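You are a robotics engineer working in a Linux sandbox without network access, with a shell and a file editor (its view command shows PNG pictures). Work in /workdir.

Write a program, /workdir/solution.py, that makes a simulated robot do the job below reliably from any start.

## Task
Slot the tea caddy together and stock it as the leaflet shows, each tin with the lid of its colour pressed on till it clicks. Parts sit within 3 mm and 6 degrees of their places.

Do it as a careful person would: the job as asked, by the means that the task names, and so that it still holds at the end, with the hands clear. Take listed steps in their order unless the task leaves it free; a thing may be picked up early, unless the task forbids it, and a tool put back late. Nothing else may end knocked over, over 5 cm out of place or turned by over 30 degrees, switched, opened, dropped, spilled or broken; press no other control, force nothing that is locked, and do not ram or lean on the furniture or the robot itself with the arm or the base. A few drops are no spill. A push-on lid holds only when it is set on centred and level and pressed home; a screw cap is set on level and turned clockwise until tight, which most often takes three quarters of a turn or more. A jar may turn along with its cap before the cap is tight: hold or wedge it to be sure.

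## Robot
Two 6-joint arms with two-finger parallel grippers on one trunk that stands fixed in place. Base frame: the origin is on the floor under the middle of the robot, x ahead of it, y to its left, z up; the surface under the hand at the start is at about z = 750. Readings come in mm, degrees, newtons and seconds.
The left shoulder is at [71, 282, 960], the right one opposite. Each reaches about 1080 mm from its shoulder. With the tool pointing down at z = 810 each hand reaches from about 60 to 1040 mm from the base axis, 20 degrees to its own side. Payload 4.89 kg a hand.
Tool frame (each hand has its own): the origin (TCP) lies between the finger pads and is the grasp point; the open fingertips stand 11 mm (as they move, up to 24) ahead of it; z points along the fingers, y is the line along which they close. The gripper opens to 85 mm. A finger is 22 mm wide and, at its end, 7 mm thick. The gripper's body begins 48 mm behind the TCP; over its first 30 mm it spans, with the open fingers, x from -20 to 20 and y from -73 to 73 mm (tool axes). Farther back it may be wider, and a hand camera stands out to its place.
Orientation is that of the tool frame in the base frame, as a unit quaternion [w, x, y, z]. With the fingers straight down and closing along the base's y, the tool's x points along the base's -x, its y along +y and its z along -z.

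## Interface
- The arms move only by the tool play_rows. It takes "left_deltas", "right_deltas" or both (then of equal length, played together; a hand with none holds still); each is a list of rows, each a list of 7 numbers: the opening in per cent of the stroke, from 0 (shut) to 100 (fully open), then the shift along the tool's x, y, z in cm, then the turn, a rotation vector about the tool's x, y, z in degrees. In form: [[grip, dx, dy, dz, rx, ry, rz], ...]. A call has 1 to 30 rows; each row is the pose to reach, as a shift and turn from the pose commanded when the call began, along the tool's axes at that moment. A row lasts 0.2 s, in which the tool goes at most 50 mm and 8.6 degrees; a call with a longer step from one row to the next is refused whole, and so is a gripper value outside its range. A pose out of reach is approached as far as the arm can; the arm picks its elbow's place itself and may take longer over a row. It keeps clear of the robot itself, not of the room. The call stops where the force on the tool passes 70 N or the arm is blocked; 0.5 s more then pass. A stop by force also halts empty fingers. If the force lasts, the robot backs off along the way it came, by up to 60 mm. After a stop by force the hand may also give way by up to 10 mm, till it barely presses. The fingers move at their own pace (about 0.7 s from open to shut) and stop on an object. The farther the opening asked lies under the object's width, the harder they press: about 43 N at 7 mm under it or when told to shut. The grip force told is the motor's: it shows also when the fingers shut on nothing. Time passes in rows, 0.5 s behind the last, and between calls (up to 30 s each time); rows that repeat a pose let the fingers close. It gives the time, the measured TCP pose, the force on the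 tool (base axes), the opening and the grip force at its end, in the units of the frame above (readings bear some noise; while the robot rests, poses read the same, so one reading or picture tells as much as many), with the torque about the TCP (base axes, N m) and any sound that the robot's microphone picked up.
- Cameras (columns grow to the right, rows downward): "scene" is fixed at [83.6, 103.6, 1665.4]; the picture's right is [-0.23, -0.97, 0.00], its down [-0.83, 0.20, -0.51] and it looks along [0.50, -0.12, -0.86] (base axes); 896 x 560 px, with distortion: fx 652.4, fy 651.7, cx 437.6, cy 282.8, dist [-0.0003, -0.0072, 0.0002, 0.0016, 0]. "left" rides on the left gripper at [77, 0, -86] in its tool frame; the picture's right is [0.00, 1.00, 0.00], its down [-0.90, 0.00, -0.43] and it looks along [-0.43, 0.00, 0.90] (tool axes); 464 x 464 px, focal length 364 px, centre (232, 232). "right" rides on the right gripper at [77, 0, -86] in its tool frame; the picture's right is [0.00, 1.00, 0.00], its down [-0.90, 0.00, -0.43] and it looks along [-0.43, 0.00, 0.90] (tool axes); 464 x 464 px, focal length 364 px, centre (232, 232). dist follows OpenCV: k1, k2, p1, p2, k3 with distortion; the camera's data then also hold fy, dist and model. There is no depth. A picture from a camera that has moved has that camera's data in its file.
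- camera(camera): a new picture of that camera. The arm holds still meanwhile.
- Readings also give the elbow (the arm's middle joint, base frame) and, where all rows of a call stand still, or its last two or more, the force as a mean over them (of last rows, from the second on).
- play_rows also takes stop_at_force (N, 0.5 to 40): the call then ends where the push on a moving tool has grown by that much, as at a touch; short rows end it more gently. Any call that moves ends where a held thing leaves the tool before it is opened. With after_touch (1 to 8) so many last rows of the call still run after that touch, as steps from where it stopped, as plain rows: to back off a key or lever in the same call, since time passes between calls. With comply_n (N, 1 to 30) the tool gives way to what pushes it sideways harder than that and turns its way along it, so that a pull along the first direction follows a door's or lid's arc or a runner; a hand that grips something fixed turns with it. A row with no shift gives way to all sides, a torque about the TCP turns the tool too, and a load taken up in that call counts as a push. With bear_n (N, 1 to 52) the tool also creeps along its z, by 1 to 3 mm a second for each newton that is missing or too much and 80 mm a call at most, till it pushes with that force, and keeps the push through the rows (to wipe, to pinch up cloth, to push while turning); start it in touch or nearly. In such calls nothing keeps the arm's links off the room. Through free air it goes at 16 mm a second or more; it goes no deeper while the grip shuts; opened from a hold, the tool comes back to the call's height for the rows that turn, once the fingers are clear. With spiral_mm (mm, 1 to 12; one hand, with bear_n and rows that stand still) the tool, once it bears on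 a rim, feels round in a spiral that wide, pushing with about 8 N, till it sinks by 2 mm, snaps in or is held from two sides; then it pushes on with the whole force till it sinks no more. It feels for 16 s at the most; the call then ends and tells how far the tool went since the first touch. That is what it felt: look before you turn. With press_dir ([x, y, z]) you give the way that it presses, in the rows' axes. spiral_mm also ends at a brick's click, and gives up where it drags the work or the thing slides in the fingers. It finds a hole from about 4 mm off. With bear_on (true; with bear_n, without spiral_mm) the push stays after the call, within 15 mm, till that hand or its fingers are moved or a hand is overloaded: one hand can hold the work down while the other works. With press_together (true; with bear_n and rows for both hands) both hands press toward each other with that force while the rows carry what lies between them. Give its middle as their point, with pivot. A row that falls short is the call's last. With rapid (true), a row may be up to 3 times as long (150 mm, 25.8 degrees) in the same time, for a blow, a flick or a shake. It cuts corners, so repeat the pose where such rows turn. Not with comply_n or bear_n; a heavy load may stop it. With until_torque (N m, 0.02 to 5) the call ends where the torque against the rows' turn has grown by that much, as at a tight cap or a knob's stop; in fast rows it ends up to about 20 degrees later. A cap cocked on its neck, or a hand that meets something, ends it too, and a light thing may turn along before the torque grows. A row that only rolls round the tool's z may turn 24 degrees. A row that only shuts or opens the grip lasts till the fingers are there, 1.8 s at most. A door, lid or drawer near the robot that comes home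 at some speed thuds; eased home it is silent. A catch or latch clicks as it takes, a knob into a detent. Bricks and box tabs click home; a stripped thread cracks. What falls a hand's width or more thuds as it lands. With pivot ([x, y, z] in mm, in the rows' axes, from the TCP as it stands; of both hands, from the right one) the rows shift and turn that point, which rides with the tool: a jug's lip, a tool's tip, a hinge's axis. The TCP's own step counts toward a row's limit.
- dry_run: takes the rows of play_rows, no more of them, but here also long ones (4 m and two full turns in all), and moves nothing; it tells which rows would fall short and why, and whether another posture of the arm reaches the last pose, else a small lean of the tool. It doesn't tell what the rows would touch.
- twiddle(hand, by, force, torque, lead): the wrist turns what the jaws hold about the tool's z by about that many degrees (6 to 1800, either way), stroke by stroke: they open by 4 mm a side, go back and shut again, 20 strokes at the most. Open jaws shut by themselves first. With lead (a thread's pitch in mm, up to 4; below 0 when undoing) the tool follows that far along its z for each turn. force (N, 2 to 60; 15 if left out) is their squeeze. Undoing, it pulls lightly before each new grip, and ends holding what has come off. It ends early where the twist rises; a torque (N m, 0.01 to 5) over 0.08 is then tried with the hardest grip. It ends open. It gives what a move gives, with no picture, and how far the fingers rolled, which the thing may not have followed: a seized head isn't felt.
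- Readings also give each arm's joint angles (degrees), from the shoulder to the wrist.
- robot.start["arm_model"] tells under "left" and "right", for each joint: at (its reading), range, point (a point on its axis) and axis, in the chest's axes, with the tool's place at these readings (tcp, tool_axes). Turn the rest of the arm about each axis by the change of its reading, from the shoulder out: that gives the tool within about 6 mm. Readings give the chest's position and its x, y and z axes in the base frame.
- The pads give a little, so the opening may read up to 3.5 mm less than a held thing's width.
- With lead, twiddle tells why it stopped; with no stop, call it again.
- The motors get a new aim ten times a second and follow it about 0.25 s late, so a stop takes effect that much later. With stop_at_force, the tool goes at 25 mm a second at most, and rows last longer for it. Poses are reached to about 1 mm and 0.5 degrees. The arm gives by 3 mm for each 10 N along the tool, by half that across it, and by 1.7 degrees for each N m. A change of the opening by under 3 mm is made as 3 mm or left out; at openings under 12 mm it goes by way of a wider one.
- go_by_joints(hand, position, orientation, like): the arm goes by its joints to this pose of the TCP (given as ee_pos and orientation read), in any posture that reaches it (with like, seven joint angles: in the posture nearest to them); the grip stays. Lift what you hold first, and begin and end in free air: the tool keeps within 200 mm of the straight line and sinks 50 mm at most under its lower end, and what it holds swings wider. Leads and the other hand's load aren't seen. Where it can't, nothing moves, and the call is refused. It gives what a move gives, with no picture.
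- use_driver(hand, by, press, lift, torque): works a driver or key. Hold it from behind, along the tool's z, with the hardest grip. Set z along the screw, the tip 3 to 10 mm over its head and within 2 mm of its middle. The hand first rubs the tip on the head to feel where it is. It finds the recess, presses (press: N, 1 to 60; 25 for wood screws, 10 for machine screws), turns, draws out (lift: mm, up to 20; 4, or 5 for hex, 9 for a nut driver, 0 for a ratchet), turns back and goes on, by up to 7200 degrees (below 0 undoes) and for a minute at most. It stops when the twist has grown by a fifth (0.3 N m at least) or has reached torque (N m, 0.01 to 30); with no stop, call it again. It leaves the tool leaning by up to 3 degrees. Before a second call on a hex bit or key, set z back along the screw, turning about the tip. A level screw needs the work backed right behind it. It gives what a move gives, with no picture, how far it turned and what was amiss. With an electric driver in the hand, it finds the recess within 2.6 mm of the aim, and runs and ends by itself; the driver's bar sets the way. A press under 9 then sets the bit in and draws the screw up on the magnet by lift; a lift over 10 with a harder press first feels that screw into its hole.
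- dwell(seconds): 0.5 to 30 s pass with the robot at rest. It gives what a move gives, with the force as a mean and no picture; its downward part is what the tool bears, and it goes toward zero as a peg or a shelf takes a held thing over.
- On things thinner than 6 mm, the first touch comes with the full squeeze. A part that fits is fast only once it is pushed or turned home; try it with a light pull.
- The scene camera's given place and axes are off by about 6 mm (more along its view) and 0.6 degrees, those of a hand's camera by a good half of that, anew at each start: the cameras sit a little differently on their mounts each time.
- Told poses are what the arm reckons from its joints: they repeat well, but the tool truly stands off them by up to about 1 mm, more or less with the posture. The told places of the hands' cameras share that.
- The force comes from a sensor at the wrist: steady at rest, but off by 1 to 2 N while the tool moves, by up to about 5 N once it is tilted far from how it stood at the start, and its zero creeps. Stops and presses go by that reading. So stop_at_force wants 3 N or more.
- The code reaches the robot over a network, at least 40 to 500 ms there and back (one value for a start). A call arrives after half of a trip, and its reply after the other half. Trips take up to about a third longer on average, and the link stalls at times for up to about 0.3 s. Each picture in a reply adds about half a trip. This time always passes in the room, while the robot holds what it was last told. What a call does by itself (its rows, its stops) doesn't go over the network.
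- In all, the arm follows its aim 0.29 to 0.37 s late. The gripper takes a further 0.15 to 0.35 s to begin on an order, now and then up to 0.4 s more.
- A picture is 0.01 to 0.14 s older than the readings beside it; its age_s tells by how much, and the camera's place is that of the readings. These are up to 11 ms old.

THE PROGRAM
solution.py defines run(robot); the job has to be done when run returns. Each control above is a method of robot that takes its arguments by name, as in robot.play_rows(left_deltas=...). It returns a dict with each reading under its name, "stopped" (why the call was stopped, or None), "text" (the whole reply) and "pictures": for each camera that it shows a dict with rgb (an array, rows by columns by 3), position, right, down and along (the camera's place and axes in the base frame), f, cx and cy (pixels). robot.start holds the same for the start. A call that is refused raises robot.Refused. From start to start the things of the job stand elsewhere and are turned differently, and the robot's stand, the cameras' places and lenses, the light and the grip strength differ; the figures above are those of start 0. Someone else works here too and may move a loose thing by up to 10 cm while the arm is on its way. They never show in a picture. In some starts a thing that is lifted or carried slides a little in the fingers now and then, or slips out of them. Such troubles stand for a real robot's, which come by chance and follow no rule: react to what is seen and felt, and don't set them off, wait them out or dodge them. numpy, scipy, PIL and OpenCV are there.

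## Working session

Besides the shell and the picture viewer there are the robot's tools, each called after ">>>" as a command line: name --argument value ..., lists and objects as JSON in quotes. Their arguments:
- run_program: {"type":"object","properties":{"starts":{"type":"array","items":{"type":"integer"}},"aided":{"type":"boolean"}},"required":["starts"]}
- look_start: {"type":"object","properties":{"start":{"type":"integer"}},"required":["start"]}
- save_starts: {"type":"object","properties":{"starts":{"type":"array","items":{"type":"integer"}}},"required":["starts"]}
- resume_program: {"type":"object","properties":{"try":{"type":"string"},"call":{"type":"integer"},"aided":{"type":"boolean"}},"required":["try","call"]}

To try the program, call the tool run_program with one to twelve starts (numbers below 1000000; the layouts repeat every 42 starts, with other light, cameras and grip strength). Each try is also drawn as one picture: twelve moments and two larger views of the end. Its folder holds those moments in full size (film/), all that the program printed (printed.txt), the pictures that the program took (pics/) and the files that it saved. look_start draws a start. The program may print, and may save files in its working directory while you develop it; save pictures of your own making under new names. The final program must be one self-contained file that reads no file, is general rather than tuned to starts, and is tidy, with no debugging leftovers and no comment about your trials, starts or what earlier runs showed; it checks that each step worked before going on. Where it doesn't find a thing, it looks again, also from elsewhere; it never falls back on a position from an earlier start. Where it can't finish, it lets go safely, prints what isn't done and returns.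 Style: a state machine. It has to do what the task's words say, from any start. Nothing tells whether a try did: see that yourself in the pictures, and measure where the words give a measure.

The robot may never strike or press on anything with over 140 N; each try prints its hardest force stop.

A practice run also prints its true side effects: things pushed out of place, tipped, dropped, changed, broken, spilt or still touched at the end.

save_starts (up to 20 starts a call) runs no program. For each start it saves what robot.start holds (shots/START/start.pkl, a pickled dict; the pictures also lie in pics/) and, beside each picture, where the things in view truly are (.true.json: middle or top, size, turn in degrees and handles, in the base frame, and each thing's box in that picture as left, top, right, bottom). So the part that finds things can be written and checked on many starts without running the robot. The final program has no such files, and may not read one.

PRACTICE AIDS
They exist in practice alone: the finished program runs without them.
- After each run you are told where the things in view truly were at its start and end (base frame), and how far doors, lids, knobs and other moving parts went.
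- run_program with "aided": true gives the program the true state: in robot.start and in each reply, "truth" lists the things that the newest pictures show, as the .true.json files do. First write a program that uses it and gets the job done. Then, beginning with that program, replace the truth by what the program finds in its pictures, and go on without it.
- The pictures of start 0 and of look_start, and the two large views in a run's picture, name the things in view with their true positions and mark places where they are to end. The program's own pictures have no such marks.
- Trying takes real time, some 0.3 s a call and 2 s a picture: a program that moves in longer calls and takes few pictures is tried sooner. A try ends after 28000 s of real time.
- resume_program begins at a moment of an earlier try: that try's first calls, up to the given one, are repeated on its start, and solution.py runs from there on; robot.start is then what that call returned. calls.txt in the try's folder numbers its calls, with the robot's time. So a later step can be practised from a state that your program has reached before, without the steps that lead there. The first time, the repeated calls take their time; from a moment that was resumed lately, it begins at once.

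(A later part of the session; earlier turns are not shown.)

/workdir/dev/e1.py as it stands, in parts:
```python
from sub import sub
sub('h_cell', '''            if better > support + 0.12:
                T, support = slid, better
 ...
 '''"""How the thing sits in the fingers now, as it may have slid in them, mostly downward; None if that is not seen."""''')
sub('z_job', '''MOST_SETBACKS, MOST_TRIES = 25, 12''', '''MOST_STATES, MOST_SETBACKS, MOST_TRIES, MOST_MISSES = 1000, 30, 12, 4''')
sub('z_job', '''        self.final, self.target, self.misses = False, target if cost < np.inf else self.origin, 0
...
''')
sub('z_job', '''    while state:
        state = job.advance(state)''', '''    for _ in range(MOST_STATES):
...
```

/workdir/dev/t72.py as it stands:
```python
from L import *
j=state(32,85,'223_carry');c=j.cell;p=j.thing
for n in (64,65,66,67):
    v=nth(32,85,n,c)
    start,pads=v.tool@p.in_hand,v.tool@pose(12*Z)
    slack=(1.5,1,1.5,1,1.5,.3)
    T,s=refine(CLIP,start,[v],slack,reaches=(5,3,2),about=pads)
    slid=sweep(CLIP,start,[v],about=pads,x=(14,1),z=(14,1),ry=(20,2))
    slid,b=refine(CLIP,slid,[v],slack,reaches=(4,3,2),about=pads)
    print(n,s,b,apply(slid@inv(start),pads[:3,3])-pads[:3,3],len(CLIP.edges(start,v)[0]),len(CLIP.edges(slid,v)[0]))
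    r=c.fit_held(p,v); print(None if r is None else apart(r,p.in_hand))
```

```bash
cd /workdir/dev && sed -i "s/sub('h_cell'/sub('h_cell.py'/; s/sub('z_job'/sub('z_job.py'/" e1.py && python e1.py && python t72.py && grep -n "SEEN\b.*=" ../src/g_stock.py | head -3 && sed -i 's/        while state:/        for _ in range(MOST_STATES):\n            if not state: break/' hook.py && cd .. && ./build.sh dev/hook.py && cat src/f_find.py src/g_stock.py
```

```text
64 0.37037037037037035 0.5 [ 5.7  -6.98  2.67] 22 42
None
65 0.6 0.34782608695652173 [ 12.05 -11.63  -2.95] 22 46
(np.float64(0.3272088763452954), np.float64(0.46264534613510766))
66 0.8181818181818182 0.9259259259259259 [ 0.    0.2  -0.41] 22 28
(np.float64(0.37549810201290457), np.float64(0.21483244957122616))
67 0.8181818181818182 0.8928571428571429 [ 0.02  0.18 -0.32] 22 28
(np.float64(0.29354354160408574), np.float64(0.23551613464843504))
4:CLEAR, SURE, SEEN = 0.82, 0.68, 0.45

# ---------------------------------------------------------------- finding the fixtures

def plan_view(view, image, frame, size, step):
    """An image of this view, redrawn on the xy plane of frame, from its origin on."""
    x, y = np.meshgrid(np.arange(0, size[0], step), np.arange(0, size[1], step))
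    return lookup(image, view.project(apply(frame, np.stack([x, y, 0 * x], -1))))


def base_candidates(view, count=4):
    """Poses at which this view shows a patch of the base's colour, size and stripes."""
    step, corner = 4.0, np.array([0.0, -800.0, TABLE_Z + BASE_TOP])
    board = plan_view(view, view.likeness("board") * view.clear, pose(corner), (1100, 1600), step)
    value = plan_view(view, np.log(view.hsv[..., 2]), pose(corner), (1100, 1600), step)
    stripes = np.clip(3 * (ndimage.grey_closing(value, 5) - value), 0, 1) * ndimage.minimum_filter(ndimage.grey_closing(board, 5), 5)
    x, y = np.meshgrid(*[np.arange(-44, 45) * step] * 2)
    yaws, scores = np.arange(0, 180, 4.0), []
    for yaw in yaws:
        u, v, _ = np.moveaxis(np.abs(np.stack([x, y, 0 * x], -1) @ turn(Z * yaw)), -1, 0)
        inside, near = (u < 123) & (v < 90), (u < 145) & (v < 112)
        groove = (np.abs(u % PITCH - PITCH / 2) < 5) & (u < 110) & (v < 78)
        patch = inside / inside.sum() - 0.7 * (near & ~inside) / (near & ~inside).sum()
        lines = groove / groove.sum() - inside / inside.sum()
        scores.append(cv2.filter2D(board, -1, patch.astype(np.float32), borderType=cv2.BORDER_CONSTANT)
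                      + cv2.filter2D(stripes, -1, lines.astype(np.float32), borderType=cv2.BORDER_CONSTANT))
    scores, found = np.array(scores), []
    for _ in range(count):
        k, row, column = np.unravel_index(scores.argmax(), scores.shape)
        if scores[k, row, column] < 0.3:
            break
        found.append(flat(corner + (column * step, row * step, -BASE_TOP), yaws[k]))
        scores[:, max(row - 12, 0):row + 13, max(column - 12, 0):column + 13] = 0
    return found


def locate_base(view):
    """The base's pose as this view shows it, its back turned away from the robot; None if it is not there."""
    best, found = 0.45, None
    for T in base_candidates(view):
        T = sweep(GROOVED_BASE, T, [view], x=(12, 3), y=(15, 3), rz=(6, 1.5))
        T, support = refine(GROOVED_BASE, T, [view], ON_TABLE)
        support *= min(1.0, len(GROOVED_BASE.edges(T, view)[0]) / len(GROOVED_BASE.points) + 0.2)
        if support > best:
            best, found = support, T if T[:2, 1] @ T[:2, 3] > 0 else T @ flat((0, 0, 0), 180)
    return found


def locate_table(base, views):
    """The frame of the table's front left corner; None if the views do not bear it out."""
    grid = base @ pose_grid(np.eye(4), x=(48, 4), y=(48, 4), rz=(12, 1.5)) @ inv(BASE_ON_TABLE)
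    T = grid[edge_scores(TABLE, grid, views, BASE.at(base), 5.0).argmax()]
    T, support = refine(TABLE, T, views, (15, 15, 2, 0, 0, 2), BASE.at(base), (6, 4, 2))
    return flat((*T[:2, 3], TABLE_Z), heading(T[:3, 0])) if support > 0.25 else None


def locate_fixture(shape, T, views, hiders, span):
    """The pose of something that stands level within span of T, and the share of its edges borne out."""
    views = sorted(views, key=lambda view: -len(shape.edges(T, view, hiders)[0]))[:4]
    T = sweep(shape, T, views, hiders, x=(span, 5), y=(span, 5), rz=(12, 1.5))
    return refine(shape, T, views, ON_TABLE, hiders, (5, 3, 2, 1.5))


def read_leaflet(leaflet, views, hiders):
    """Finds the plan on the leaflet by its row of lids.

    Returns the leaflet's pose and, from left to right, the colours of the tins and of the pots; None where they are not clear."""
    shifts = np.arange(-60, 61, 2.0)

    def row(height, half_width, colours):
        """For each shift and each order of the colours: how much each of the three places shows its colour."""
        shift, column, x, y = np.meshgrid(shifts, (-1, 0, 1), np.linspace(-1, 1, 5), np.linspace(-5, 5, 5), indexing="ij")
        points = apply(leaflet @ SHEET, np.stack([PLAN_MIDDLE + shift + column * PLAN_PITCH + x * half_width, height + y, 0 * x], -1))
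        votes, counts = 0, 0.5
        for view in views:
            seen, uv = view.sees(points.reshape(-1, 3), hiders).reshape(x.shape), view.project(points)
            votes = votes + np.stack([(lookup(view.likeness(colour), uv) * seen).mean((2, 3)) for colour in colours], -1)
            counts = counts + seen.mean((2, 3))[..., None]
        return np.stack([(votes / counts)[:, range(3), order] for order in orders], 1)

    def best(shares, colours, least):
        ranking = np.argsort(-shares.sum(1))
        lead = shares[ranking[0]].sum() - shares[ranking[1]].sum()
        return [colours[i] for i in orders[ranking[0]]] if lead > 0.15 and shares[ranking[0]].min() > least else None

    orders = list(itertools.permutations(range(3)))
    tins, pots = row(PLAN_TINS, 8, TEA_COLOURS), row(PLAN_POTS, 8, POT_COLOURS)
    at = tins.prod(2).max(1).argmax()
    return leaflet @ pose(shifts[at] * X), best(tins[at], TEA_COLOURS, 0.3), best(pots[at], POT_COLOURS, 0.06)

# ---------------------------------------------------------------- finding loose things

CLEAR, SURE, SEEN = 0.82, 0.68, 0.45
SLOT_CONTRAST, BUSYNESS = 0.12, 4.5


def merit_of(found):
    return found[1]


def flipped(shape, T):
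    """The pose at T with the other end up."""
    return T @ pose(2 * shape.solids[0].T[:3, 3], turn(X * 180))


def resting(shape, poses, platforms):
    """Level poses brought down on the table or the nearest platform, or tipped where they lie across its edge."""
    poses = np.array(poses).reshape(-1, 4, 4)
    platform = min(platforms, key=lambda solid: solid.distance(poses[:, :3, 3].mean(0)))
    floor, rise = platform.T[2, 3] - platform.half[2], 2 * platform.half[2]
    corners = shape.solids[0].corners() @ poses[:, :3, :3].transpose(0, 2, 1)
    poses[:, 2, 3] = floor - corners[..., 2].min(1)
    middle = (poses[:, :3, 3] + corners.mean(1)) * (1, 1, 0) + floor * Z
    local = platform.local(middle)
    beyond = (local - np.clip(local, -platform.half, platform.half)) * (1, 1, 0) @ platform.T[:3, :3].T
    outside, away = np.linalg.norm(beyond, axis=1), unit(beyond)
    extent = ((corners - corners.mean(1, keepdims=True)) * away[:, None]).sum(2).max(1)
    tilt = np.where((outside > 0) & (outside < extent), np.degrees(np.arctan2(rise, outside + extent)), 0)
    tipping, heel = turn(np.cross(Z, away) * tilt[:, None]), middle + away * extent[:, None]
    poses[:, :3, 3] = heel + (tipping @ (poses[:, :3, 3] - heel)[..., None])[..., 0] + rise * (outside == 0)[:, None] * Z
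    poses[:, :3, :3] = tipping @ poses[:, :3, :3]
    return poses


def colour_share(shape, T, colour, views, hiders=(), expected=False):
    """How much of the thing's visible body shows that colour; where little of it shows, an expected one gets the benefit."""
    skin, shares = shape.solids[0].skin(min(4.0, shape.solids[0].half.min() / 2)), []
    skin = skin[skin[:, 2] < 62] if shape is TIN else skin
    for view in views:
        eye = apply(inv(T), view.eye)
        seen = ~np.any([solid.hides(eye, skin, -0.3) for solid in shape.solids], 0)
        points = apply(T, skin[seen & (shape.solids[0].distance(skin + unit(eye - skin)) > 0.15)])
        uv = view.project(points[view.sees(points, hiders)])
        shares.extend(lookup(view.likeness(colour), uv))
    return float(np.sum(shares) + expected * max(20 - len(shares), 0)) / max(len(shares), 20)


def colour_peaks(colour, size, height, views, table, known, count):
    """Places on the table where the views agree on a patch of that colour at that height, among no known things."""
    step, frame, sums = 3.0, table @ pose((0, 0, height)), 0
    for view in views:
        free = view.clear * ~view.cover(known, 2)
        image = view.likeness(colour) * (view.cover(TABLE.at(table)) if colour == "white" else 1)
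        sums = sums + plan_view(view, np.dstack([image * free, free]), frame, (TABLE_WIDTH, 800), step)
    votes = ndimage.gaussian_filter(sums[..., 0] / (sums[..., 1] + 0.7), size / 4 / step)
    rows, columns = np.nonzero((votes == ndimage.maximum_filter(votes, 9)) & (votes > 0.03))
    return [apply(table, (columns[i] * step, rows[i] * step, 0)) for i in np.argsort(-votes[rows, columns])[:count]]


def stances(shape, place, platforms, stance):
    """Poses in which a thing may rest, turned by stance, with its middle near this place."""
    oblong = not shape.solids[0].cylinder or stance[2, 2] < 0.5
    span, step = (12, 2) if shape is CLIP else (27, 3)
    level = pose_grid(pose(place), x=(span, step), y=(span, step), **({"rz": (90, 7.5)} if oblong else {}))
    return resting(shape, level @ pose(axes=stance) @ pose(-shape.solids[0].T[:3, 3]), platforms)


def best_of(shape, poses, views, hiders, tolerance):
    """Of many poses near each other, the one whose edges fit best."""
    groups = np.round(poses[:, :3, 0] / 0.5) @ (1, 10, 100)
    scores = np.zeros(len(poses))
    for group in np.unique(groups):
        scores[groups == group] = edge_scores(shape, poses[groups == group], views, hiders, tolerance, 60)
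    return poses[scores.argmax()]


def nearest_views(views, place, count, hiders=()):
    """The views that show a place best: near, and with nothing in the way."""
    marks = place + np.vstack([18 * np.eye(3), -18 * np.eye(3)[:2]])
    merits = [view.sees(marks, hiders).mean() ** 2 / np.linalg.norm(view.eye - place) for view in views]
    return [views[i] for i in np.argsort(merits)[::-1][:count] if merits[i] > 0]


def fit_loose(shape, colour, T, views, hiders, play=None, expected=False):
    """The pose fitted from near T, and a merit from 0 to 1 for how well edges and colour bear it out.

    With play, the thing keeps its height and tilt; it may shift so far along its x and y and turn so far.
    A thing that is expected there needs to show less of its colour than one that is searched for."""
    slack = (6, 6, 2, 5, 5, 0) if shape.solids[0].cylinder else (5, 5, 3, 8, 8, 8) if shape is CLIP else (3, 2, 2, 2, 1, 1)
    about = T
    if play is not None:
        yaw = play[2] if abs(T[2, 2]) < 0.8 else min(play[2], slack[5])
        slack, about = (*play[:2], 0.05, 0.05, 0.05, yaw), flat(T[:3, 3], heading(T[:3, 0]))
    T, support = refine(shape, T, views, slack, hiders, (3, 2.5, 2, 1.5), about=about)
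    return T, support * min(1.0, colour_share(shape, T, colour, views, hiders, expected) / (0.25 if expected else 0.55))


def fit_apart(shape, colour, T, views, known, alike):
    """Like fit_loose, but with no merit if the fit settles on one of the solids that look alike."""
    T, merit = fit_loose(shape, colour, T, views, known)
    return T, merit * (nearest(apply(T, shape.solids[0].T[:3, 3]), alike) > 1.5)


def slot_contrast(shape, T, views, hiders):
    """How clearly the views show a slot along the underside of a clip at T; None if they do not show that face."""
    length, thickness, _ = shape.solids[0].half
    x, y = np.meshgrid(np.linspace(-0.75, 0.75, 12) * length, np.linspace(-0.65, 0.65, 13) * thickness)
    points = apply(T, np.stack([x, y, 0 * x], -1))
    contrasts = []
    for view in views:
        seen = view.sees(points.reshape(-1, 3), hiders).reshape(x.shape).all(0)
        if seen.sum() > 4 and angle_between(-T[:3, 2], view.eye - points[6, 6]) < 62:
            profile = np.median(lookup(view.smooth, view.project(points[:, seen])).sum(2), 1)
            bends = profile - np.linspace(profile[0], profile[-1], len(profile))
            contrasts.append(np.ptp(bends) / (profile.max() + 30))
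    return max(contrasts, default=None)


def busyness(shape, T, views, hiders):
    """How much detail the views show where a pot at T has its sticks, or a lid its inner rim; None if that is hidden."""
    radii, heights, outward, most = MARKS[shape]
    marks = apply(T, [turn(Z * angle) @ (r, 0, z) for angle in range(0, 360, 10) for r in radii for z in heights])
    found = []
    for view in views:
        if angle_between(T[:3, :3] @ outward, view.eye - marks.mean(0)) < most:
            xx, _, yy = lookup(view.gradients(1.1), view.project(marks[view.sees(marks, hiders)])).T
            found += list(np.sqrt(xx + yy))
    return np.median(found) if len(found) > 20 else None


def right_way_up(shape, T, views, hiders):
    """T, or T with the other end up if the views show the open end of a clip, a lid or a pot there."""
    measure, usual = (slot_contrast, SLOT_CONTRAST) if shape is CLIP else (busyness, BUSYNESS)
    ends = [(end, measure(shape, end, views, hiders)) for end in (T, flipped(shape, T))]
    return max(((end, usual if sign is None else sign) for end, sign in ends), key=merit_of)[0]


def fit_near(shape, colour, place, views, platforms, fins, known):
    """The likeliest pose of a loose thing whose middle is near this place, and its merit."""
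    starts = [stances(shape, place, platforms, stance) for stance in [np.eye(3)] + [turn(X * 90)] * (shape is CLIP)]
    if shape is CLIP:
        starts += [pose_grid(fin.T @ pose((0, 0, FIN_TOP / 2 - CLIP_DEPTH)), x=(8, 2), z=(2, 2))
                   for fin in fins if fin.distance(place) < 20]
    return max((fit_loose(shape, colour, best_of(shape, poses, views, known, 2.5), views, known) for poses in starts), key=merit_of)


def find_loose(shape, colour, views, table, platforms, fins, known):
    """The likeliest pose of a loose thing among the known solids, and its merit."""
    size, height = 2 * shape.solids[0].half[0], min(2 * shape.solids[0].half[2], 20)
    height = POT_HEIGHT + 5 if shape is POT and colour == "white" else height
    best = None, 0.0
    for place in colour_peaks(colour, size, height, views, table, known, 8):
        near = nearest_views(views, place + height * Z, 5, known)
        found = fit_near(shape, colour, place, near, platforms, fins, known) if near else best
        if near and 0.3 < found[1] < 0.8:
            middle = apply(found[0], shape.solids[0].T[:3, 3])
            found = max(found, fit_near(shape, colour, middle, near, platforms, fins, known), key=merit_of)
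        if found[1] > best[1] and TABLE.solids[0].distance(apply(inv(table), found[0][:3, 3]) * (1, 1, 0)) < 2:
            best = found
        if best[1] > 0.7:
            break
    return best


def tumbled(shape, colour, place, views, platforms, known, alike):
    """The likeliest few poses of a thing that may lie or lean any way near this place, also on other things."""
    body, found = shape.solids[0], []
    spacing, steps, grid = ((16, (360, 30, 15, 15, 15), pose_grid(np.eye(4), x=(32, 4), y=(32, 4))) if body.cylinder else
                            (45, (10,) * 5, pose_grid(np.eye(4), x=(56, 8), y=(64, 4))))
    inside = Solid(body.T, 0.85 * body.half, body.cylinder).skin(spacing)
    colours = [np.dstack([view.likeness(colour), 1 + 0 * view.clear]) * (view.clear * ~view.cover(alike, 2))[..., None]
               for view in views]
    lifts = (0, 22, 44, 66) if nearest(place + 30 * Z, known) < 40 else (0,)
    for tilt, step in zip((0, 25, 47, 69, 90), steps):
        for yaw in range(0, 360, step):
            low = resting(shape, flat(place, yaw) @ grid @ pose(axes=turn(X * tilt)) @ inv(body.T), platforms)
            for lift in lifts:
                poses = pose(lift * Z) @ low
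                points = inside @ poses[:, :3, :3].transpose(0, 2, 1) + poses[:, None, :3, 3]
                votes, counts = sum(lookup(image, view.project(points)).sum(1) for image, view in zip(colours, views)).T
                shares = votes / (counts + len(inside) / 2)
                likely = np.argsort(-shares)[:40]
                if shares.max() > 0.2:
                    scores = edge_scores(shape, poses[likely], views, known, 4.0, 60) * shares[likely]
                    found.append((poses[likely[scores.argmax()]], scores.max()))
    return [T for T, _ in sorted(found, key=merit_of)[-10:]]


def find_fallen(shape, colour, last_seen, views, table, platforms, known, alike):
    """The likeliest pose of a round thing or a wall that may have fallen over, and its merit.

    Those of the known solids that are alike in colour are left out of the pictures."""
    body = shape.solids[0]

    def fitted(T):
        if not body.cylinder:
            T = sweep(shape, T, near, known, T @ body.T, y=(12, 3), z=(8, 4), ry=(6, 2), rz=(15, 3))
            T = sweep(shape, T, near, known, T @ body.T, x=(16, 2), y=(4, 2), z=(4, 2), rx=(12, 4))
        T, _ = refine(shape, T, near, (6, 6, 6, 10, 10, 0 if body.cylinder else 5), known, (7, 5, 4), about=T @ body.T)
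        return fit_apart(shape, colour, T, near, known, alike)

    best = None, 0.0
    peaks = colour_peaks(colour, 50, 30, views, table, known if body.cylinder else alike, 3)
    for place in peaks + [lifted(pose(last_seen), table[2, 3])[:3, 3]]:
        near = nearest_views(views, place + 60 * Z, 5, known)
        starts = tumbled(shape, colour, place, near, platforms, known, alike) if near and best[1] < SURE else []
        if starts:
            found = max(map(fitted, starts), key=merit_of)
            best = max(best, found, fitted(flipped(shape, found[0])), key=merit_of)
    return best
```

>>> run_program --starts '[85,93,96,97,98,99,100,101,102,103,104,105]'

```text
start 85: the program ran to its end; ended at 1020 s after 440 calls; force stops 0; side effects: none; picture: runs/033_start85/film.png
truly, at the start (base frame, mm): caddy base middle [518.0, 65.0, 760.0], turned -44.0 degrees; short wall middle [677.0, 228.0, 785.0], turned 48.0 degrees; short wall middle [702.0, 205.0, 785.0], turned 48.0 degrees; short wall middle [728.0, 183.0, 785.0], turned 48.0 degrees; short wall middle [753.0, 160.0, 785.0], turned 48.0 degrees; long wall middle [652.0, 251.0, 780.0], turned 48.0 degrees; long wall middle [627.0, 274.0, 780.0], turned 48.0 degrees; tall wall middle [601.0, 296.0, 810.0], turned 48.0 degrees; green tea tin middle [760.0, -103.0, 793.0], turned -45.0 degrees; red tea tin middle [678.0, -25.0, 793.0], turned 115.0 degrees; yellow tea tin middle [843.0, -38.0, 793.0], turned -132.0 degrees; white pot middle [869.0, 69.0, 794.0], turned -163.0 degrees; white name clip middle [796.0, 3.0, 766.0], turned 22.0 degrees; brown pot middle [983.0, 18.0, 794.0], turned 120.0 degrees; brown name clip middle [771.0, -270.0, 766.0], turned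 114.0 degrees; blue pot middle [915.0, -197.0, 794.0], turned 19.0 degrees
truly, at the end (base frame, mm): caddy base middle [518.0, 65.0, 760.0], turned -44.0 degrees; short wall middle [591.0, -7.0, 787.0], turned 46.0 degrees; short wall middle [543.0, 41.0, 787.0], turned 46.0 degrees; short wall middle [494.0, 88.0, 787.0], turned 46.0 degrees; short wall middle [445.0, 135.0, 787.0], turned 46.0 degrees; long wall middle [471.0, 15.0, 792.0], turned 136.0 degrees; long wall middle [519.0, 64.0, 792.0], turned 136.0 degrees; tall wall middle [566.0, 113.0, 822.0], turned 136.0 degrees; red tea tin middle [542.0, 89.0, 807.0], turned 101.0 degrees; yellow tea tin middle [591.0, 41.0, 807.0], turned -86.0 degrees; white pot middle [446.0, 87.0, 814.0], turned -162.0 degrees; white name clip middle [422.0, 63.0, 807.0], turned -44.0 degrees; brown pot middle [495.0, 38.0, 814.0], turned -165.0 degrees; brown name clip middle [471.0, 16.0, 807.0], turned 136.0 degrees; blue pot middle [543.0, -7.0, 814.0], turned 124.0 degrees; blue name clip middle [520.0, -32.0, 807.0], turned -44.0 degrees
The caddy is put together and stocked.
440 calls

start 93: the program ran to its end; ended at 1050 s after 471 calls; force stops 0; side effects: none; picture: runs/033_start93/film.png
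truly, at the start (base frame, mm): caddy base middle [474.0, 21.0, 760.0], turned -45.0 degrees; short wall middle [643.0, 191.0, 785.0], turned 45.0 degrees; short wall middle [668.0, 167.0, 785.0], turned 45.0 degrees; short wall middle [692.0, 143.0, 785.0], turned 45.0 degrees; short wall middle [716.0, 119.0, 785.0], turned 45.0 degrees; long wall middle [619.0, 215.0, 780.0], turned 45.0 degrees; long wall middle [595.0, 239.0, 780.0], turned 45.0 degrees; tall wall middle [571.0, 263.0, 810.0], turned 45.0 degrees; green tea tin middle [725.0, -138.0, 793.0], turned -45.0 degrees; red tea tin middle [821.0, -285.0, 787.0], turned -62.0 degrees; yellow tea tin middle [952.0, -56.0, 787.0], turned -112.0 degrees; white pot middle [786.0, -202.0, 800.0], turned 57.0 degrees; white name clip middle [499.0, -168.0, 755.0], turned 56.0 degrees; brown pot middle [899.0, 82.0, 794.0], turned 26.0 degrees; brown name clip middle [436.0, -132.0, 760.0], turned -65.0 degrees; blue pot middle [761.0, -44.0, 800.0], turned -16.0 degrees
truly, at the end (base frame, mm): caddy base middle [474.0, 21.0, 760.0], turned -45.0 degrees; short wall middle [547.0, -50.0, 787.0], turned 45.0 degrees; short wall middle [498.0, -3.0, 787.0], turned 45.0 degrees; short wall middle [450.0, 45.0, 787.0], turned 45.0 degrees; short wall middle [401.0, 93.0, 787.0], turned 45.0 degrees; long wall middle [426.0, -27.0, 792.0], turned -44.0 degrees; long wall middle [474.0, 22.0, 792.0], turned -45.0 degrees; tall wall middle [521.0, 69.0, 822.0], turned -45.0 degrees; green tea tin middle [451.0, 93.0, 807.0], turned -73.0 degrees; red tea tin middle [499.0, 45.0, 807.0], turned 58.0 degrees; yellow tea tin middle [547.0, -2.0, 807.0], turned -22.0 degrees; white pot middle [402.0, 44.0,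 814.0], turned -3.0 degrees; white name clip middle [379.0, 20.0, 807.0], turned -44.0 degrees; brown pot middle [450.0, -4.0, 814.0], turned 71.0 degrees; brown name clip middle [426.0, -27.0, 807.0], turned 135.0 degrees; blue pot middle [499.0, -51.0, 814.0], turned 0.0 degrees
The caddy is put together and stocked.
471 calls

start 96: the program ran to its end; ended at 1064 s after 507 calls; force stops 0; side effects: none; picture: runs/033_start96/film.png
truly, at the start (base frame, mm): caddy base middle [477.0, -41.0, 760.0], turned -38.0 degrees; short wall middle [641.0, 123.0, 785.0], turned 41.0 degrees; short wall middle [663.0, 97.0, 785.0], turned 41.0 degrees; short wall middle [686.0, 71.0, 785.0], turned 41.0 degrees; short wall middle [708.0, 45.0, 785.0], turned 41.0 degrees; long wall middle [619.0, 149.0, 780.0], turned 41.0 degrees; long wall middle [597.0, 174.0, 780.0], turned 41.0 degrees; tall wall middle [575.0, 200.0, 810.0], turned 41.0 degrees; green tea tin middle [725.0, -209.0, 793.0], turned -45.0 degrees; red tea tin middle [917.0, -194.0, 790.0], turned -54.0 degrees; yellow tea tin middle [899.0, -63.0, 787.0], turned 104.0 degrees; white pot middle [842.0, -133.0, 798.0], turned 146.0 degrees; white name clip middle [849.0, -243.0, 766.0], turned 21.0 degrees; brown pot middle [654.0, -141.0, 800.0], turned 38.0 degrees; brown name clip middle [530.0, -283.0, 755.0], turned 98.0 degrees; blue pot middle [848.0, -326.0, 794.0], turned 149.0 degrees
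truly, at the end (base frame, mm): caddy base middle [478.0, -40.0, 760.0], turned -38.0 degrees; short wall middle [559.0, -102.0, 787.0], turned 52.0 degrees; short wall middle [505.0, -60.0, 787.0], turned 52.0 degrees; short wall middle [451.0, -18.0, 787.0], turned 52.0 degrees; short wall middle [398.0, 23.0, 787.0], turned 52.0 degrees; long wall middle [437.0, -93.0, 792.0], turned -38.0 degrees; long wall middle [478.0, -39.0, 792.0], turned -38.0 degrees; tall wall middle [520.0, 14.0, 822.0], turned -38.0 degrees; green tea tin middle [446.0, 29.0, 807.0], turned 68.0 degrees; red tea tin middle [499.0, -14.0, 807.0], turned 28.0 degrees; yellow tea tin middle [554.0, -54.0, 807.0], turned -130.0 degrees; white pot middle [403.0, -25.0, 814.0], turned -177.0 degrees; white name clip middle [383.0, -51.0, 807.0], turned -38.0 degrees; brown pot middle [458.0, -66.0, 814.0], turned 16.0 degrees; brown name clip middle [436.0, -92.0, 807.0], turned 142.0 degrees; blue pot middle [511.0, -109.0, 814.0], turned -84.0 degrees
The caddy is put together and stocked.
507 calls recover@212 survey@219

start 97: the program ran to its end; ended at 1037 s after 455 calls; force stops 0; side effects: none; picture: runs/033_start97/film.png
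truly, at the start (base frame, mm): caddy base middle [475.0, 55.0, 760.0], turned -49.0 degrees; short wall middle [652.0, 201.0, 785.0], turned 44.0 degrees; short wall middle [676.0, 177.0, 785.0], turned 44.0 degrees; short wall middle [700.0, 153.0, 785.0], turned 44.0 degrees; short wall middle [724.0, 128.0, 785.0], turned 44.0 degrees; long wall middle [628.0, 225.0, 780.0], turned 44.0 degrees; long wall middle [604.0, 250.0, 780.0], turned 44.0 degrees; tall wall middle [581.0, 274.0, 810.0], turned 44.0 degrees; green tea tin middle [725.0, -138.0, 793.0], turned -45.0 degrees; red tea tin middle [750.0, -218.0, 793.0], turned -45.0 degrees; yellow tea tin middle [735.0, 16.0, 793.0], turned -21.0 degrees; white pot middle [834.0, -164.0, 800.0], turned -128.0 degrees; white name clip middle [603.0, -281.0, 755.0], turned -66.0 degrees; brown pot middle [901.0, -49.0, 794.0], turned 13.0 degrees; brown name clip middle [790.0, -93.0, 766.0], turned -171.0 degrees; blue pot middle [826.0, 79.0, 794.0], turned -166.0 degrees
truly, at the end (base frame, mm): caddy base middle [475.0, 55.0, 760.0], turned -49.0 degrees; short wall middle [543.0, -22.0, 787.0], turned 41.0 degrees; short wall middle [498.0, 30.0, 787.0], turned 41.0 degrees; short wall middle [454.0, 81.0, 787.0], turned 41.0 degrees; short wall middle [409.0, 132.0, 787.0], turned 41.0 degrees; long wall middle [425.0, 11.0, 792.0], turned 131.0 degrees; long wall middle [476.0, 55.0, 792.0], turned 131.0 degrees; tall wall middle [527.0, 100.0, 822.0], turned 131.0 degrees; green tea tin middle [458.0, 129.0, 807.0], turned -48.0 degrees; red tea tin middle [502.0, 78.0, 807.0], turned 27.0 degrees; yellow tea tin middle [547.0, 26.0, 807.0], turned -55.0 degrees; white pot middle [405.0, 85.0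, 814.0], turned 153.0 degrees; white name clip middle [381.0, 62.0, 807.0], turned -49.0 degrees; brown pot middle [450.0, 33.0, 814.0], turned 83.0 degrees; brown name clip middle [424.0, 11.0, 807.0], turned 131.0 degrees; blue pot middle [495.0, -19.0, 814.0], turned -155.0 degrees
The caddy is put together and stocked.
455 calls

start 98: the program ran to its end; ended at 1161 s after 529 calls; force stops 0; side effects: none; picture: runs/033_start98/film.png
truly, at the start (base frame, mm): caddy base middle [438.0, 94.0, 760.0], turned -47.0 degrees; short wall middle [643.0, 262.0, 785.0], turned 45.0 degrees; short wall middle [668.0, 238.0, 785.0], turned 45.0 degrees; short wall middle [692.0, 214.0, 785.0], turned 45.0 degrees; short wall middle [716.0, 189.0, 785.0], turned 45.0 degrees; long wall middle [619.0, 286.0, 780.0], turned 45.0 degrees; long wall middle [595.0, 310.0, 780.0], turned 45.0 degrees; tall wall middle [571.0, 334.0, 810.0], turned 45.0 degrees; green tea tin middle [725.0, -67.0, 793.0], turned -45.0 degrees; red tea tin middle [953.0, -56.0, 787.0], turned -118.0 degrees; yellow tea tin middle [809.0, 109.0, 787.0], turned -144.0 degrees; white pot middle [830.0, -55.0, 800.0], turned -145.0 degrees; white name clip middle [564.0, -176.0, 755.0], turned 96.0 degrees; brown pot middle [762.0, 32.0, 800.0], turned 56.0 degrees; brown name clip middle [655.0, -88.0, 766.0], turned 36.0 degrees; blue pot middle [915.0, 69.0, 794.0], turned -44.0 degrees
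truly, at the end (base frame, mm): caddy base middle [437.0, 93.0, 760.0], turned -47.0 degrees; short wall middle [507.0, 19.0, 787.0], turned 43.0 degrees; short wall middle [460.0, 68.0, 787.0], turned 43.0 degrees; short wall middle [414.0, 118.0, 787.0], turned 43.0 degrees; short wall middle [367.0, 168.0, 787.0], turned 43.0 degrees; long wall middle [387.0, 46.0, 792.0], turned 133.0 degrees; long wall middle [437.0, 93.0, 792.0], turned 133.0 degrees; tall wall middle [487.0, 140.0, 822.0], turned 133.0 degrees; green tea tin middle [416.0, 168.0, 807.0], turned -49.0 degrees; red tea tin middle [463.0, 116.0, 807.0], turned -1.0 degrees; yellow tea tin middle [510.0, 67.0, 807.0], turned -175.0 degrees; white pot middle [365.0, 120.0, 814.0], turned -162.0 degrees; white name clip middle [341.0, 95.0, 807.0], turned 133.0 degrees; brown pot middle [412.0, 69.0, 814.0], turned 84.0 degrees; brown name clip middle [387.0, 46.0, 807.0], turned -47.0 degrees; blue pot middle [459.0, 19.0, 814.0], turned 29.0 degrees
The caddy is put together and stocked.
529 calls survey@181 replan@325 recover@497 survey@501

start 99: the program ran to its end; ended at 1185 s after 540 calls; force stops 0; side effects: none; picture: runs/033_start99/film.png
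truly, at the start (base frame, mm): caddy base middle [442.0, -40.0, 760.0], turned -51.0 degrees; short wall middle [643.0, 120.0, 785.0], turned 45.0 degrees; short wall middle [668.0, 96.0, 785.0], turned 45.0 degrees; short wall middle [692.0, 72.0, 785.0], turned 45.0 degrees; short wall middle [716.0, 48.0, 785.0], turned 45.0 degrees; long wall middle [619.0, 144.0, 780.0], turned 45.0 degrees; long wall middle [595.0, 168.0, 780.0], turned 45.0 degrees; tall wall middle [571.0, 192.0, 810.0], turned 45.0 degrees; green tea tin middle [725.0, -209.0, 793.0], turned -45.0 degrees; red tea tin middle [796.0, -293.0, 793.0], turned 73.0 degrees; yellow tea tin middle [663.0, -166.0, 793.0], turned -78.0 degrees; white pot middle [914.0, -26.0, 794.0], turned 45.0 degrees; white name clip middle [895.0, -274.0, 760.0], turned -103.0 degrees; brown pot middle [646.0, -276.0, 800.0], turned 9.0 degrees; brown name clip middle [835.0, -193.0, 766.0], turned -66.0 degrees; blue pot middle [742.0, -32.0, 798.0], turned 152.0 degrees
truly, at the end (base frame, mm): caddy base middle [442.0, -40.0, 760.0], turned -51.0 degrees; short wall middle [507.0, -119.0, 787.0], turned 39.0 degrees; short wall middle [464.0, -66.0, 787.0], turned 39.0 degrees; short wall middle [421.0, -14.0, 787.0], turned 39.0 degrees; short wall middle [378.0, 39.0, 787.0], turned 39.0 degrees; long wall middle [390.0, -83.0, 792.0], turned 129.0 degrees; long wall middle [443.0, -41.0, 792.0], turned -51.0 degrees; tall wall middle [495.0, 3.0, 823.0], turned 129.0 degrees; green tea tin middle [427.0, 35.0, 807.0], turned -6.0 degrees; red tea tin middle [470.0, -19.0, 807.0], turned -173.0 degrees; yellow tea tin middle [512.0, -71.0, 807.0], turned -106.0 degrees; white pot middle [373.0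, -9.0, 814.0], turned 69.0 degrees; white name clip middle [348.0, -32.0, 807.0], turned 129.0 degrees; brown pot middle [416.0, -62.0, 814.0], turned 93.0 degrees; brown name clip middle [390.0, -83.0, 807.0], turned -51.0 degrees; blue pot middle [460.0, -115.0, 814.0], turned 176.0 degrees
The caddy is put together and stocked.
540 calls recover@173 survey@176

start 100: the program ran to its end; ended at 1164 s after 487 calls; force stops 0; side effects: none; picture: runs/033_start100/film.png
truly, at the start (base frame, mm): caddy base middle [504.0, 23.0, 760.0], turned -50.0 degrees; short wall middle [714.0, 191.0, 785.0], turned 45.0 degrees; short wall middle [738.0, 167.0, 785.0], turned 45.0 degrees; short wall middle [762.0, 143.0, 785.0], turned 45.0 degrees; short wall middle [786.0, 119.0, 785.0], turned 45.0 degrees; long wall middle [690.0, 215.0, 780.0], turned 45.0 degrees; long wall middle [666.0, 239.0, 780.0], turned 45.0 degrees; tall wall middle [642.0, 263.0, 810.0], turned 45.0 degrees; green tea tin middle [795.0, -138.0, 793.0], turned -45.0 degrees; red tea tin middle [856.0, -198.0, 793.0], turned -45.0 degrees; yellow tea tin middle [904.0, -134.0, 793.0], turned -141.0 degrees; white pot middle [970.0, 73.0, 794.0], turned -41.0 degrees; white name clip middle [573.0, -185.0, 760.0], turned -175.0 degrees; brown pot middle [976.0, -200.0, 794.0], turned -161.0 degrees; brown name clip middle [681.0, -291.0, 755.0], turned 164.0 degrees; blue pot middle [894.0, -38.0, 797.0], turned -34.0 degrees
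truly, at the end (base frame, mm): caddy base middle [503.0, 22.0, 760.0], turned -50.0 degrees; short wall middle [569.0, -57.0, 787.0], turned 40.0 degrees; short wall middle [525.0, -4.0, 787.0], turned 40.0 degrees; short wall middle [482.0, 48.0, 787.0], turned 40.0 degrees; short wall middle [439.0, 101.0, 787.0], turned 40.0 degrees; long wall middle [451.0, -22.0, 792.0], turned 130.0 degrees; long wall middle [504.0, 22.0, 792.0], turned 130.0 degrees; tall wall middle [556.0, 66.0, 822.0], turned 130.0 degrees; green tea tin middle [487.0, 97.0, 807.0], turned -6.0 degrees; red tea tin middle [529.0, 44.0, 807.0], turned 39.0 degrees; yellow tea tin middle [574.0, -9.0, 807.0], turned -26.0 degrees; white pot middle [434.0, 52.0, 814.0], turned -16.0 degrees; white name clip middle [409.0, 30.0, 807.0], turned 130.0 degrees; brown pot middle [477.0, -1.0, 814.0], turned -62.0 degrees; brown name clip middle [452.0, -22.0, 807.0], turned 130.0 degrees; blue pot middle [521.0, -52.0, 814.0], turned 36.0 degrees
The caddy is put together and stocked.
487 calls recover@372 survey@376

start 101: the program ran to its end; ended at 1328 s after 578 calls; force stops 0; side effects: none; picture: runs/033_start101/film.png
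truly, at the start (base frame, mm): caddy base middle [515.0, -6.0, 760.0], turned -45.0 degrees; short wall middle [679.0, 156.0, 785.0], turned 45.0 degrees; short wall middle [703.0, 132.0, 785.0], turned 45.0 degrees; short wall middle [727.0, 107.0, 785.0], turned 45.0 degrees; short wall middle [751.0, 83.0, 785.0], turned 45.0 degrees; long wall middle [655.0, 180.0, 780.0], turned 45.0 degrees; long wall middle [631.0, 204.0, 780.0], turned 45.0 degrees; tall wall middle [607.0, 228.0, 810.0], turned 45.0 degrees; green tea tin middle [760.0, -173.0, 793.0], turned -45.0 degrees; red tea tin middle [822.0, 36.0, 787.0], turned -17.0 degrees; yellow tea tin middle [903.0, -8.0, 787.0], turned 67.0 degrees; white pot middle [963.0, -119.0, 794.0], turned 42.0 degrees; white name clip middle [560.0, -206.0, 766.0], turned -135.0 degrees; brown pot middle [872.0, -277.0, 797.0], turned 43.0 degrees; brown name clip middle [852.0, -111.0, 766.0], turned 97.0 degrees; blue pot middle [940.0, -243.0, 794.0], turned 86.0 degrees
truly, at the end (base frame, mm): caddy base middle [515.0, -6.0, 760.0], turned -45.0 degrees; short wall middle [587.0, -79.0, 787.0], turned 45.0 degrees; short wall middle [539.0, -31.0, 787.0], turned 45.0 degrees; short wall middle [491.0, 17.0, 787.0], turned 45.0 degrees; short wall middle [443.0, 65.0, 787.0], turned 45.0 degrees; long wall middle [467.0, -55.0, 792.0], turned 135.0 degrees; long wall middle [515.0, -7.0, 792.0], turned 135.0 degrees; tall wall middle [563.0, 41.0, 822.0], turned 135.0 degrees; green tea tin middle [492.0, 66.0, 807.0], turned 62.0 degrees; red tea tin middle [539.0, 17.0, 807.0], turned -16.0 degrees; yellow tea tin middle [588.0, -31.0, 807.0], turned 127.0 degrees; white pot middle [443.0, 16.0, 814.0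], turned 86.0 degrees; white name clip middle [418.0, -7.0, 807.0], turned 135.0 degrees; brown pot middle [491.0, -32.0, 814.0], turned 162.0 degrees; brown name clip middle [466.0, -55.0, 807.0], turned 135.0 degrees; blue pot middle [539.0, -80.0, 814.0], turned -154.0 degrees
The caddy is put together and stocked.
578 calls

start 102: the program ran to its end; ended at 1153 s after 525 calls; force stops 0; side effects: none; picture: runs/033_start102/film.png
truly, at the start (base frame, mm): caddy base middle [474.0, 21.0, 760.0], turned -45.0 degrees; short wall middle [643.0, 191.0, 785.0], turned 45.0 degrees; short wall middle [668.0, 167.0, 785.0], turned 45.0 degrees; short wall middle [692.0, 143.0, 785.0], turned 45.0 degrees; short wall middle [716.0, 119.0, 785.0], turned 45.0 degrees; long wall middle [619.0, 215.0, 780.0], turned 45.0 degrees; long wall middle [595.0, 239.0, 780.0], turned 45.0 degrees; tall wall middle [571.0, 263.0, 810.0], turned 45.0 degrees; green tea tin middle [725.0, -138.0, 793.0], turned -45.0 degrees; red tea tin middle [797.0, -230.0, 793.0], turned 71.0 degrees; yellow tea tin middle [674.0, -69.0, 793.0], turned 40.0 degrees; white pot middle [941.0, -120.0, 794.0], turned -70.0 degrees; white name clip middle [583.0, -213.0, 766.0], turned 70.0 degrees; brown pot middle [740.0, -37.0, 800.0], turned -139.0 degrees; brown name clip middle [555.0, -101.0, 760.0], turned -135.0 degrees; blue pot middle [696.0, -216.0, 800.0], turned -156.0 degrees
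truly, at the end (base frame, mm): caddy base middle [474.0, 21.0, 760.0], turned -45.0 degrees; short wall middle [546.0, -51.0, 787.0], turned 45.0 degrees; short wall middle [498.0, -3.0, 787.0], turned 45.0 degrees; short wall middle [450.0, 45.0, 787.0], turned 45.0 degrees; short wall middle [402.0, 93.0, 787.0], turned 45.0 degrees; long wall middle [426.0, -27.0, 792.0], turned 135.0 degrees; long wall middle [474.0, 21.0, 792.0], turned 135.0 degrees; tall wall middle [522.0, 69.0, 822.0], turned 135.0 degrees; green tea tin middle [451.0, 93.0, 807.0], turned -45.0 degrees; red tea tin middle [498.0, 44.0, 807.0], turned -169.0 degrees; yellow tea tin middle [546.0, -4.0, 807.0], turned 66.0 degrees; white pot middle [402.0, 46.0, 814.0], turned -10.0 degrees; white name clip middle [378.0, 21.0, 807.0], turned 135.0 degrees; brown pot middle [449.0, -3.0, 814.0], turned -170.0 degrees; brown name clip middle [426.0, -26.0, 807.0], turned 135.0 degrees; blue pot middle [498.0, -51.0, 814.0], turned -81.0 degrees
The caddy is put together and stocked.
525 calls survey@44 recover@373 survey@377

start 103: the program ran to its end; ended at 1125 s after 520 calls; force stops 0; side effects: none; picture: runs/033_start103/film.png
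truly, at the start (base frame, mm): caddy base middle [501.0, -3.0, 760.0], turned -44.0 degrees; short wall middle [679.0, 156.0, 785.0], turned 45.0 degrees; short wall middle [703.0, 132.0, 785.0], turned 45.0 degrees; short wall middle [727.0, 107.0, 785.0], turned 45.0 degrees; short wall middle [751.0, 83.0, 785.0], turned 45.0 degrees; long wall middle [655.0, 180.0, 780.0], turned 45.0 degrees; long wall middle [631.0, 204.0, 780.0], turned 45.0 degrees; tall wall middle [607.0, 228.0, 810.0], turned 45.0 degrees; green tea tin middle [760.0, -173.0, 793.0], turned -45.0 degrees; red tea tin middle [820.0, -233.0, 793.0], turned -45.0 degrees; yellow tea tin middle [728.0, -92.0, 793.0], turned 19.0 degrees; white pot middle [940.0, -194.0, 798.0], turned -15.0 degrees; white name clip middle [676.0, -359.0, 755.0], turned 149.0 degrees; brown pot middle [892.0, -270.0, 794.0], turned 80.0 degrees; brown name clip middle [1021.0, -85.0, 760.0], turned 123.0 degrees; blue pot middle [880.0, 7.0, 794.0], turned -2.0 degrees
truly, at the end (base frame, mm): caddy base middle [500.0, -5.0, 760.0], turned -44.0 degrees; short wall middle [574.0, -76.0, 787.0], turned 46.0 degrees; short wall middle [525.0, -29.0, 787.0], turned 46.0 degrees; short wall middle [476.0, 18.0, 787.0], turned 46.0 degrees; short wall middle [427.0, 65.0, 787.0], turned 46.0 degrees; long wall middle [453.0, -55.0, 792.0], turned 136.0 degrees; long wall middle [500.0, -6.0, 792.0], turned -44.0 degrees; tall wall middle [548.0, 43.0, 822.0], turned -44.0 degrees; green tea tin middle [476.0, 66.0, 807.0], turned -1.0 degrees; red tea tin middle [524.0, 21.0, 807.0], turned 47.0 degrees; yellow tea tin middle [574.0, -28.0, 807.0], turned -10.0 degrees; white pot middle [426.0, 17.0, 814.0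], turned 58.0 degrees; white name clip middle [405.0, -8.0, 807.0], turned -44.0 degrees; brown pot middle [476.0, -31.0, 814.0], turned -158.0 degrees; brown name clip middle [453.0, -55.0, 807.0], turned 136.0 degrees; blue pot middle [526.0, -78.0, 814.0], turned 74.0 degrees
The caddy is put together and stocked.
520 calls survey@277 recover@325 replan@460

start 104: the program ran to its end; ended at 991 s after 439 calls; force stops 0; side effects: none; picture: runs/033_start104/film.png
truly, at the start (base frame, mm): caddy base middle [346.0, 359.0, 760.0], turned -3.0 degrees; short wall middle [370.0, 590.0, 785.0], turned 90.0 degrees; short wall middle [404.0, 590.0, 785.0], turned 90.0 degrees; short wall middle [438.0, 590.0, 785.0], turned 90.0 degrees; short wall middle [472.0, 590.0, 785.0], turned 90.0 degrees; long wall middle [336.0, 590.0, 780.0], turned 90.0 degrees; long wall middle [302.0, 590.0, 780.0], turned 90.0 degrees; tall wall middle [268.0, 590.0, 810.0], turned 90.0 degrees; green tea tin middle [660.0, 415.0, 793.0], turned 0.0 degrees; red tea tin middle [786.0, 353.0, 793.0], turned -65.0 degrees; yellow tea tin middle [582.0, 322.0, 793.0], turned -135.0 degrees; white pot middle [629.0, 635.0, 794.0], turned -174.0 degrees; white name clip middle [827.0, 230.0, 760.0], turned 155.0 degrees; brown pot middle [666.0, 556.0, 797.0], turned 94.0 degrees; brown name clip middle [489.0, 229.0, 760.0], turned 43.0 degrees; blue pot middle [583.0, 524.0, 800.0], turned -123.0 degrees
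truly, at the end (base frame, mm): caddy base middle [346.0, 359.0, 760.0], turned -2.0 degrees; short wall middle [448.0, 354.0, 787.0], turned 87.0 degrees; short wall middle [380.0, 358.0, 787.0], turned 87.0 degrees; short wall middle [312.0, 361.0, 787.0], turned 87.0 degrees; short wall middle [244.0, 364.0, 787.0], turned 87.0 degrees; long wall middle [343.0, 291.0, 792.0], turned 177.0 degrees; long wall middle [346.0, 359.0, 792.0], turned 177.0 degrees; tall wall middle [349.0, 427.0, 822.0], turned 177.0 degrees; green tea tin middle [280.0, 396.0, 807.0], turned 10.0 degrees; red tea tin middle [346.0, 394.0, 807.0], turned -98.0 degrees; yellow tea tin middle [415.0, 390.0, 807.0], turned -137.0 degrees; white pot middle [276.0, 328.0, 814.0], turned 168.0 degrees; white name clip middle [275.0, 294.0, 807.0], turned -3.0 degrees; brown pot middle [344.0, 324.0, 814.0], turned -99.0 degrees; brown name clip middle [343.0, 291.0, 807.0], turned -3.0 degrees; blue pot middle [412.0, 322.0, 814.0], turned -110.0 degrees
The caddy is put together and stocked.
439 calls recover@388 survey@389

start 105: the program ran to its end; ended at 1060 s after 452 calls; force stops 0; side effects: none; picture: runs/033_start105/film.png
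truly, at the start (base frame, mm): caddy base middle [447.0, 95.0, 760.0], turned -46.0 degrees; short wall middle [637.0, 259.0, 785.0], turned 45.0 degrees; short wall middle [661.0, 235.0, 785.0], turned 45.0 degrees; short wall middle [686.0, 211.0, 785.0], turned 45.0 degrees; short wall middle [710.0, 187.0, 785.0], turned 45.0 degrees; long wall middle [613.0, 282.0, 780.0], turned 45.0 degrees; long wall middle [589.0, 306.0, 780.0], turned 45.0 degrees; tall wall middle [565.0, 330.0, 810.0], turned 45.0 degrees; green tea tin middle [725.0, -67.0, 793.0], turned -45.0 degrees; red tea tin middle [780.0, -208.0, 792.0], turned -17.0 degrees; yellow tea tin middle [656.0, 0.0, 793.0], turned 76.0 degrees; white pot middle [907.0, 104.0, 794.0], turned -172.0 degrees; white name clip middle [861.0, -178.0, 760.0], turned 76.0 degrees; brown pot middle [969.0, 2.0, 794.0], turned 72.0 degrees; brown name clip middle [520.0, -95.0, 766.0], turned 0.0 degrees; blue pot middle [780.0, 64.0, 798.0], turned 47.0 degrees
truly, at the end (base frame, mm): caddy base middle [447.0, 94.0, 760.0], turned -46.0 degrees; short wall middle [518.0, 21.0, 787.0], turned 44.0 degrees; short wall middle [470.0, 70.0, 787.0], turned 44.0 degrees; short wall middle [423.0, 119.0, 787.0], turned 44.0 degrees; short wall middle [376.0, 168.0, 787.0], turned 44.0 degrees; long wall middle [398.0, 47.0, 792.0], turned 134.0 degrees; long wall middle [447.0, 95.0, 792.0], turned 134.0 degrees; tall wall middle [496.0, 142.0, 822.0], turned 134.0 degrees; green tea tin middle [424.0, 168.0, 807.0], turned -46.0 degrees; red tea tin middle [472.0, 117.0, 807.0], turned 102.0 degrees; yellow tea tin middle [519.0, 69.0, 807.0], turned 46.0 degrees; white pot middle [375.0, 119.0, 814.0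], turned -173.0 degrees; white name clip middle [351.0, 96.0, 807.0], turned 134.0 degrees; brown pot middle [422.0, 71.0, 814.0], turned 146.0 degrees; brown name clip middle [398.0, 46.0, 807.0], turned -46.0 degrees; blue pot middle [470.0, 21.0, 814.0], turned 91.0 degrees
The caddy is put together and stocked.
452 calls
```

```bash
cd /workdir; python dev/sum.py 33; ls runs/033_start103 | grep -v state_; ls dev | tr '\n' ' '
```

```text
033_start100 worst 1.5 stopovers 3: recover@372 fingers missed red lid; survey@376 red lid?; [0.95 , 0]
033_start101 worst 1.9 stopovers 1: white name clip off 2.3,0.0,0.0; blue name clip off 1.8,-0.0,0.0; green tin off 2.2,0.0,0.0; green tin off 2.3,-0.0,0.0; red tin off 2.6,0.0,0.0; yellow tin off 3.0,0.0,0.0; green lid grope; green lid off 3.7,0.0,0.0; red lid 447 stopped in row 2 (left hand): it sank and bears again, or is held from two sid; red lid off 3.0,0.0,0.0; yellow lid off 2.3,-0.0,0.0
033_start102 worst 1.0 stopovers 2: survey@44 None; blue name clip off 2.6,-0.0,0.0; recover@373 fingers missed yellow tin; survey@377 yellow tin?; [0.86 , 0]; white pot off 2.8,0.0,0.0
033_start103 worst 1.3 stopovers 3: survey@277 brown name clip?; [0.85 , 0]; recover@325 green tin slipped; red lid off 2.1,-0.0,0.0; replan@460 white pot
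033_start104 worst 0.9 stopovers 1: heard 388 thud; recover@388 brown pot slipped; survey@389 brown pot?; [0.73  83]
033_start105 worst 1.3 stopovers 2: brown pot off 2.5,-0.0,0.0
033_start85 worst 1.6 stopovers 1: red lid off 1.7,-0.0,0.0; blue pot off 2.4,-0.0,0.0
033_start93 worst 1.6 stopovers 3: long wall 149 stopped in row 2 (left hand): it sank and bears again, or is held from two sid; yellow lid off 1.9,-0.0,0.0
033_start96 worst 1.5 stopovers 2: recover@212 fingers missed white name clip; survey@219 white name clip?; [0.85 , 0]; blue name clip off 2.8,-0.0,0.0
033_start97 worst 1.0 stopovers 2: tall wall 192 stopped in row 2 (left hand): it sank and bears again, or is held from two sid; red lid off 1.8,-0.0,0.0
033_start98 worst 1.7 stopovers 4: survey@181 tall wall?; [0.76 , 6]; brown name clip off 1.9,0.3,0.7; replan@325 blue name clip; green lid 416 stopped in row 2 (left hand): it sank and bears again, or is held from two sid; recover@497 fingers missed blue pot; survey@501 blue pot?; [0.83 , 0]
033_start99 worst 1.5 stopovers 4: long wall 142 stopped in row 2 (left hand): it sank and bears again, or is held from two sid; recover@173 long wall slipped; survey@176 long wall?; [0.88  90]; yellow lid 452 stopped in row 2 (right hand): it sank and bears again, or is held from two si; yellow lid off 4.7,-0.0,0.0; yellow lid off 3.7,0.0,0.0
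calls.txt
film
film.png
log.txt
pics
printed.txt
solution.py
trace.txt
L.py cal6.npy e1.py e2.py e3.py e4.py e5.py exp_dry.py geo.py grid.py hook.py hook_drop.py hook_lean.py hook_wall.py kin0.py m.py m0.png m12.png m16.png m20.png m24.png m28.png m4.png m8.png meas.py mont.py o.png o2.png src_v1 src_v2 src_v3 src_v4 src_v5 src_v6 src_v7 sub.py sum.py t10.py t11.py t12.py t13.py t14.py t15.py t16.py t17.py t18.py t19.py t2.py t20.py t21.py t22.py t23.py t24.py t3.py t30.py t31.py t32.py t33.py t34.py t35.py t36.py t37.py t38.py t4.py t40.py t41.py t42.py t43.py t44.py t45.py t46.py t47.py t48.py t49.py t5.py t50.py t51.py t52.py t53.py t54.py t55.py t56.py t57.py t58.py t59.py t6.py t60.py t61.py t62.py t63.py t64.py t65.py t66.py t67.py t68.py t69.py t7.py t70.py t71.py t72.py t8.py t9.py t_cal.py worlds xlib.py 
```

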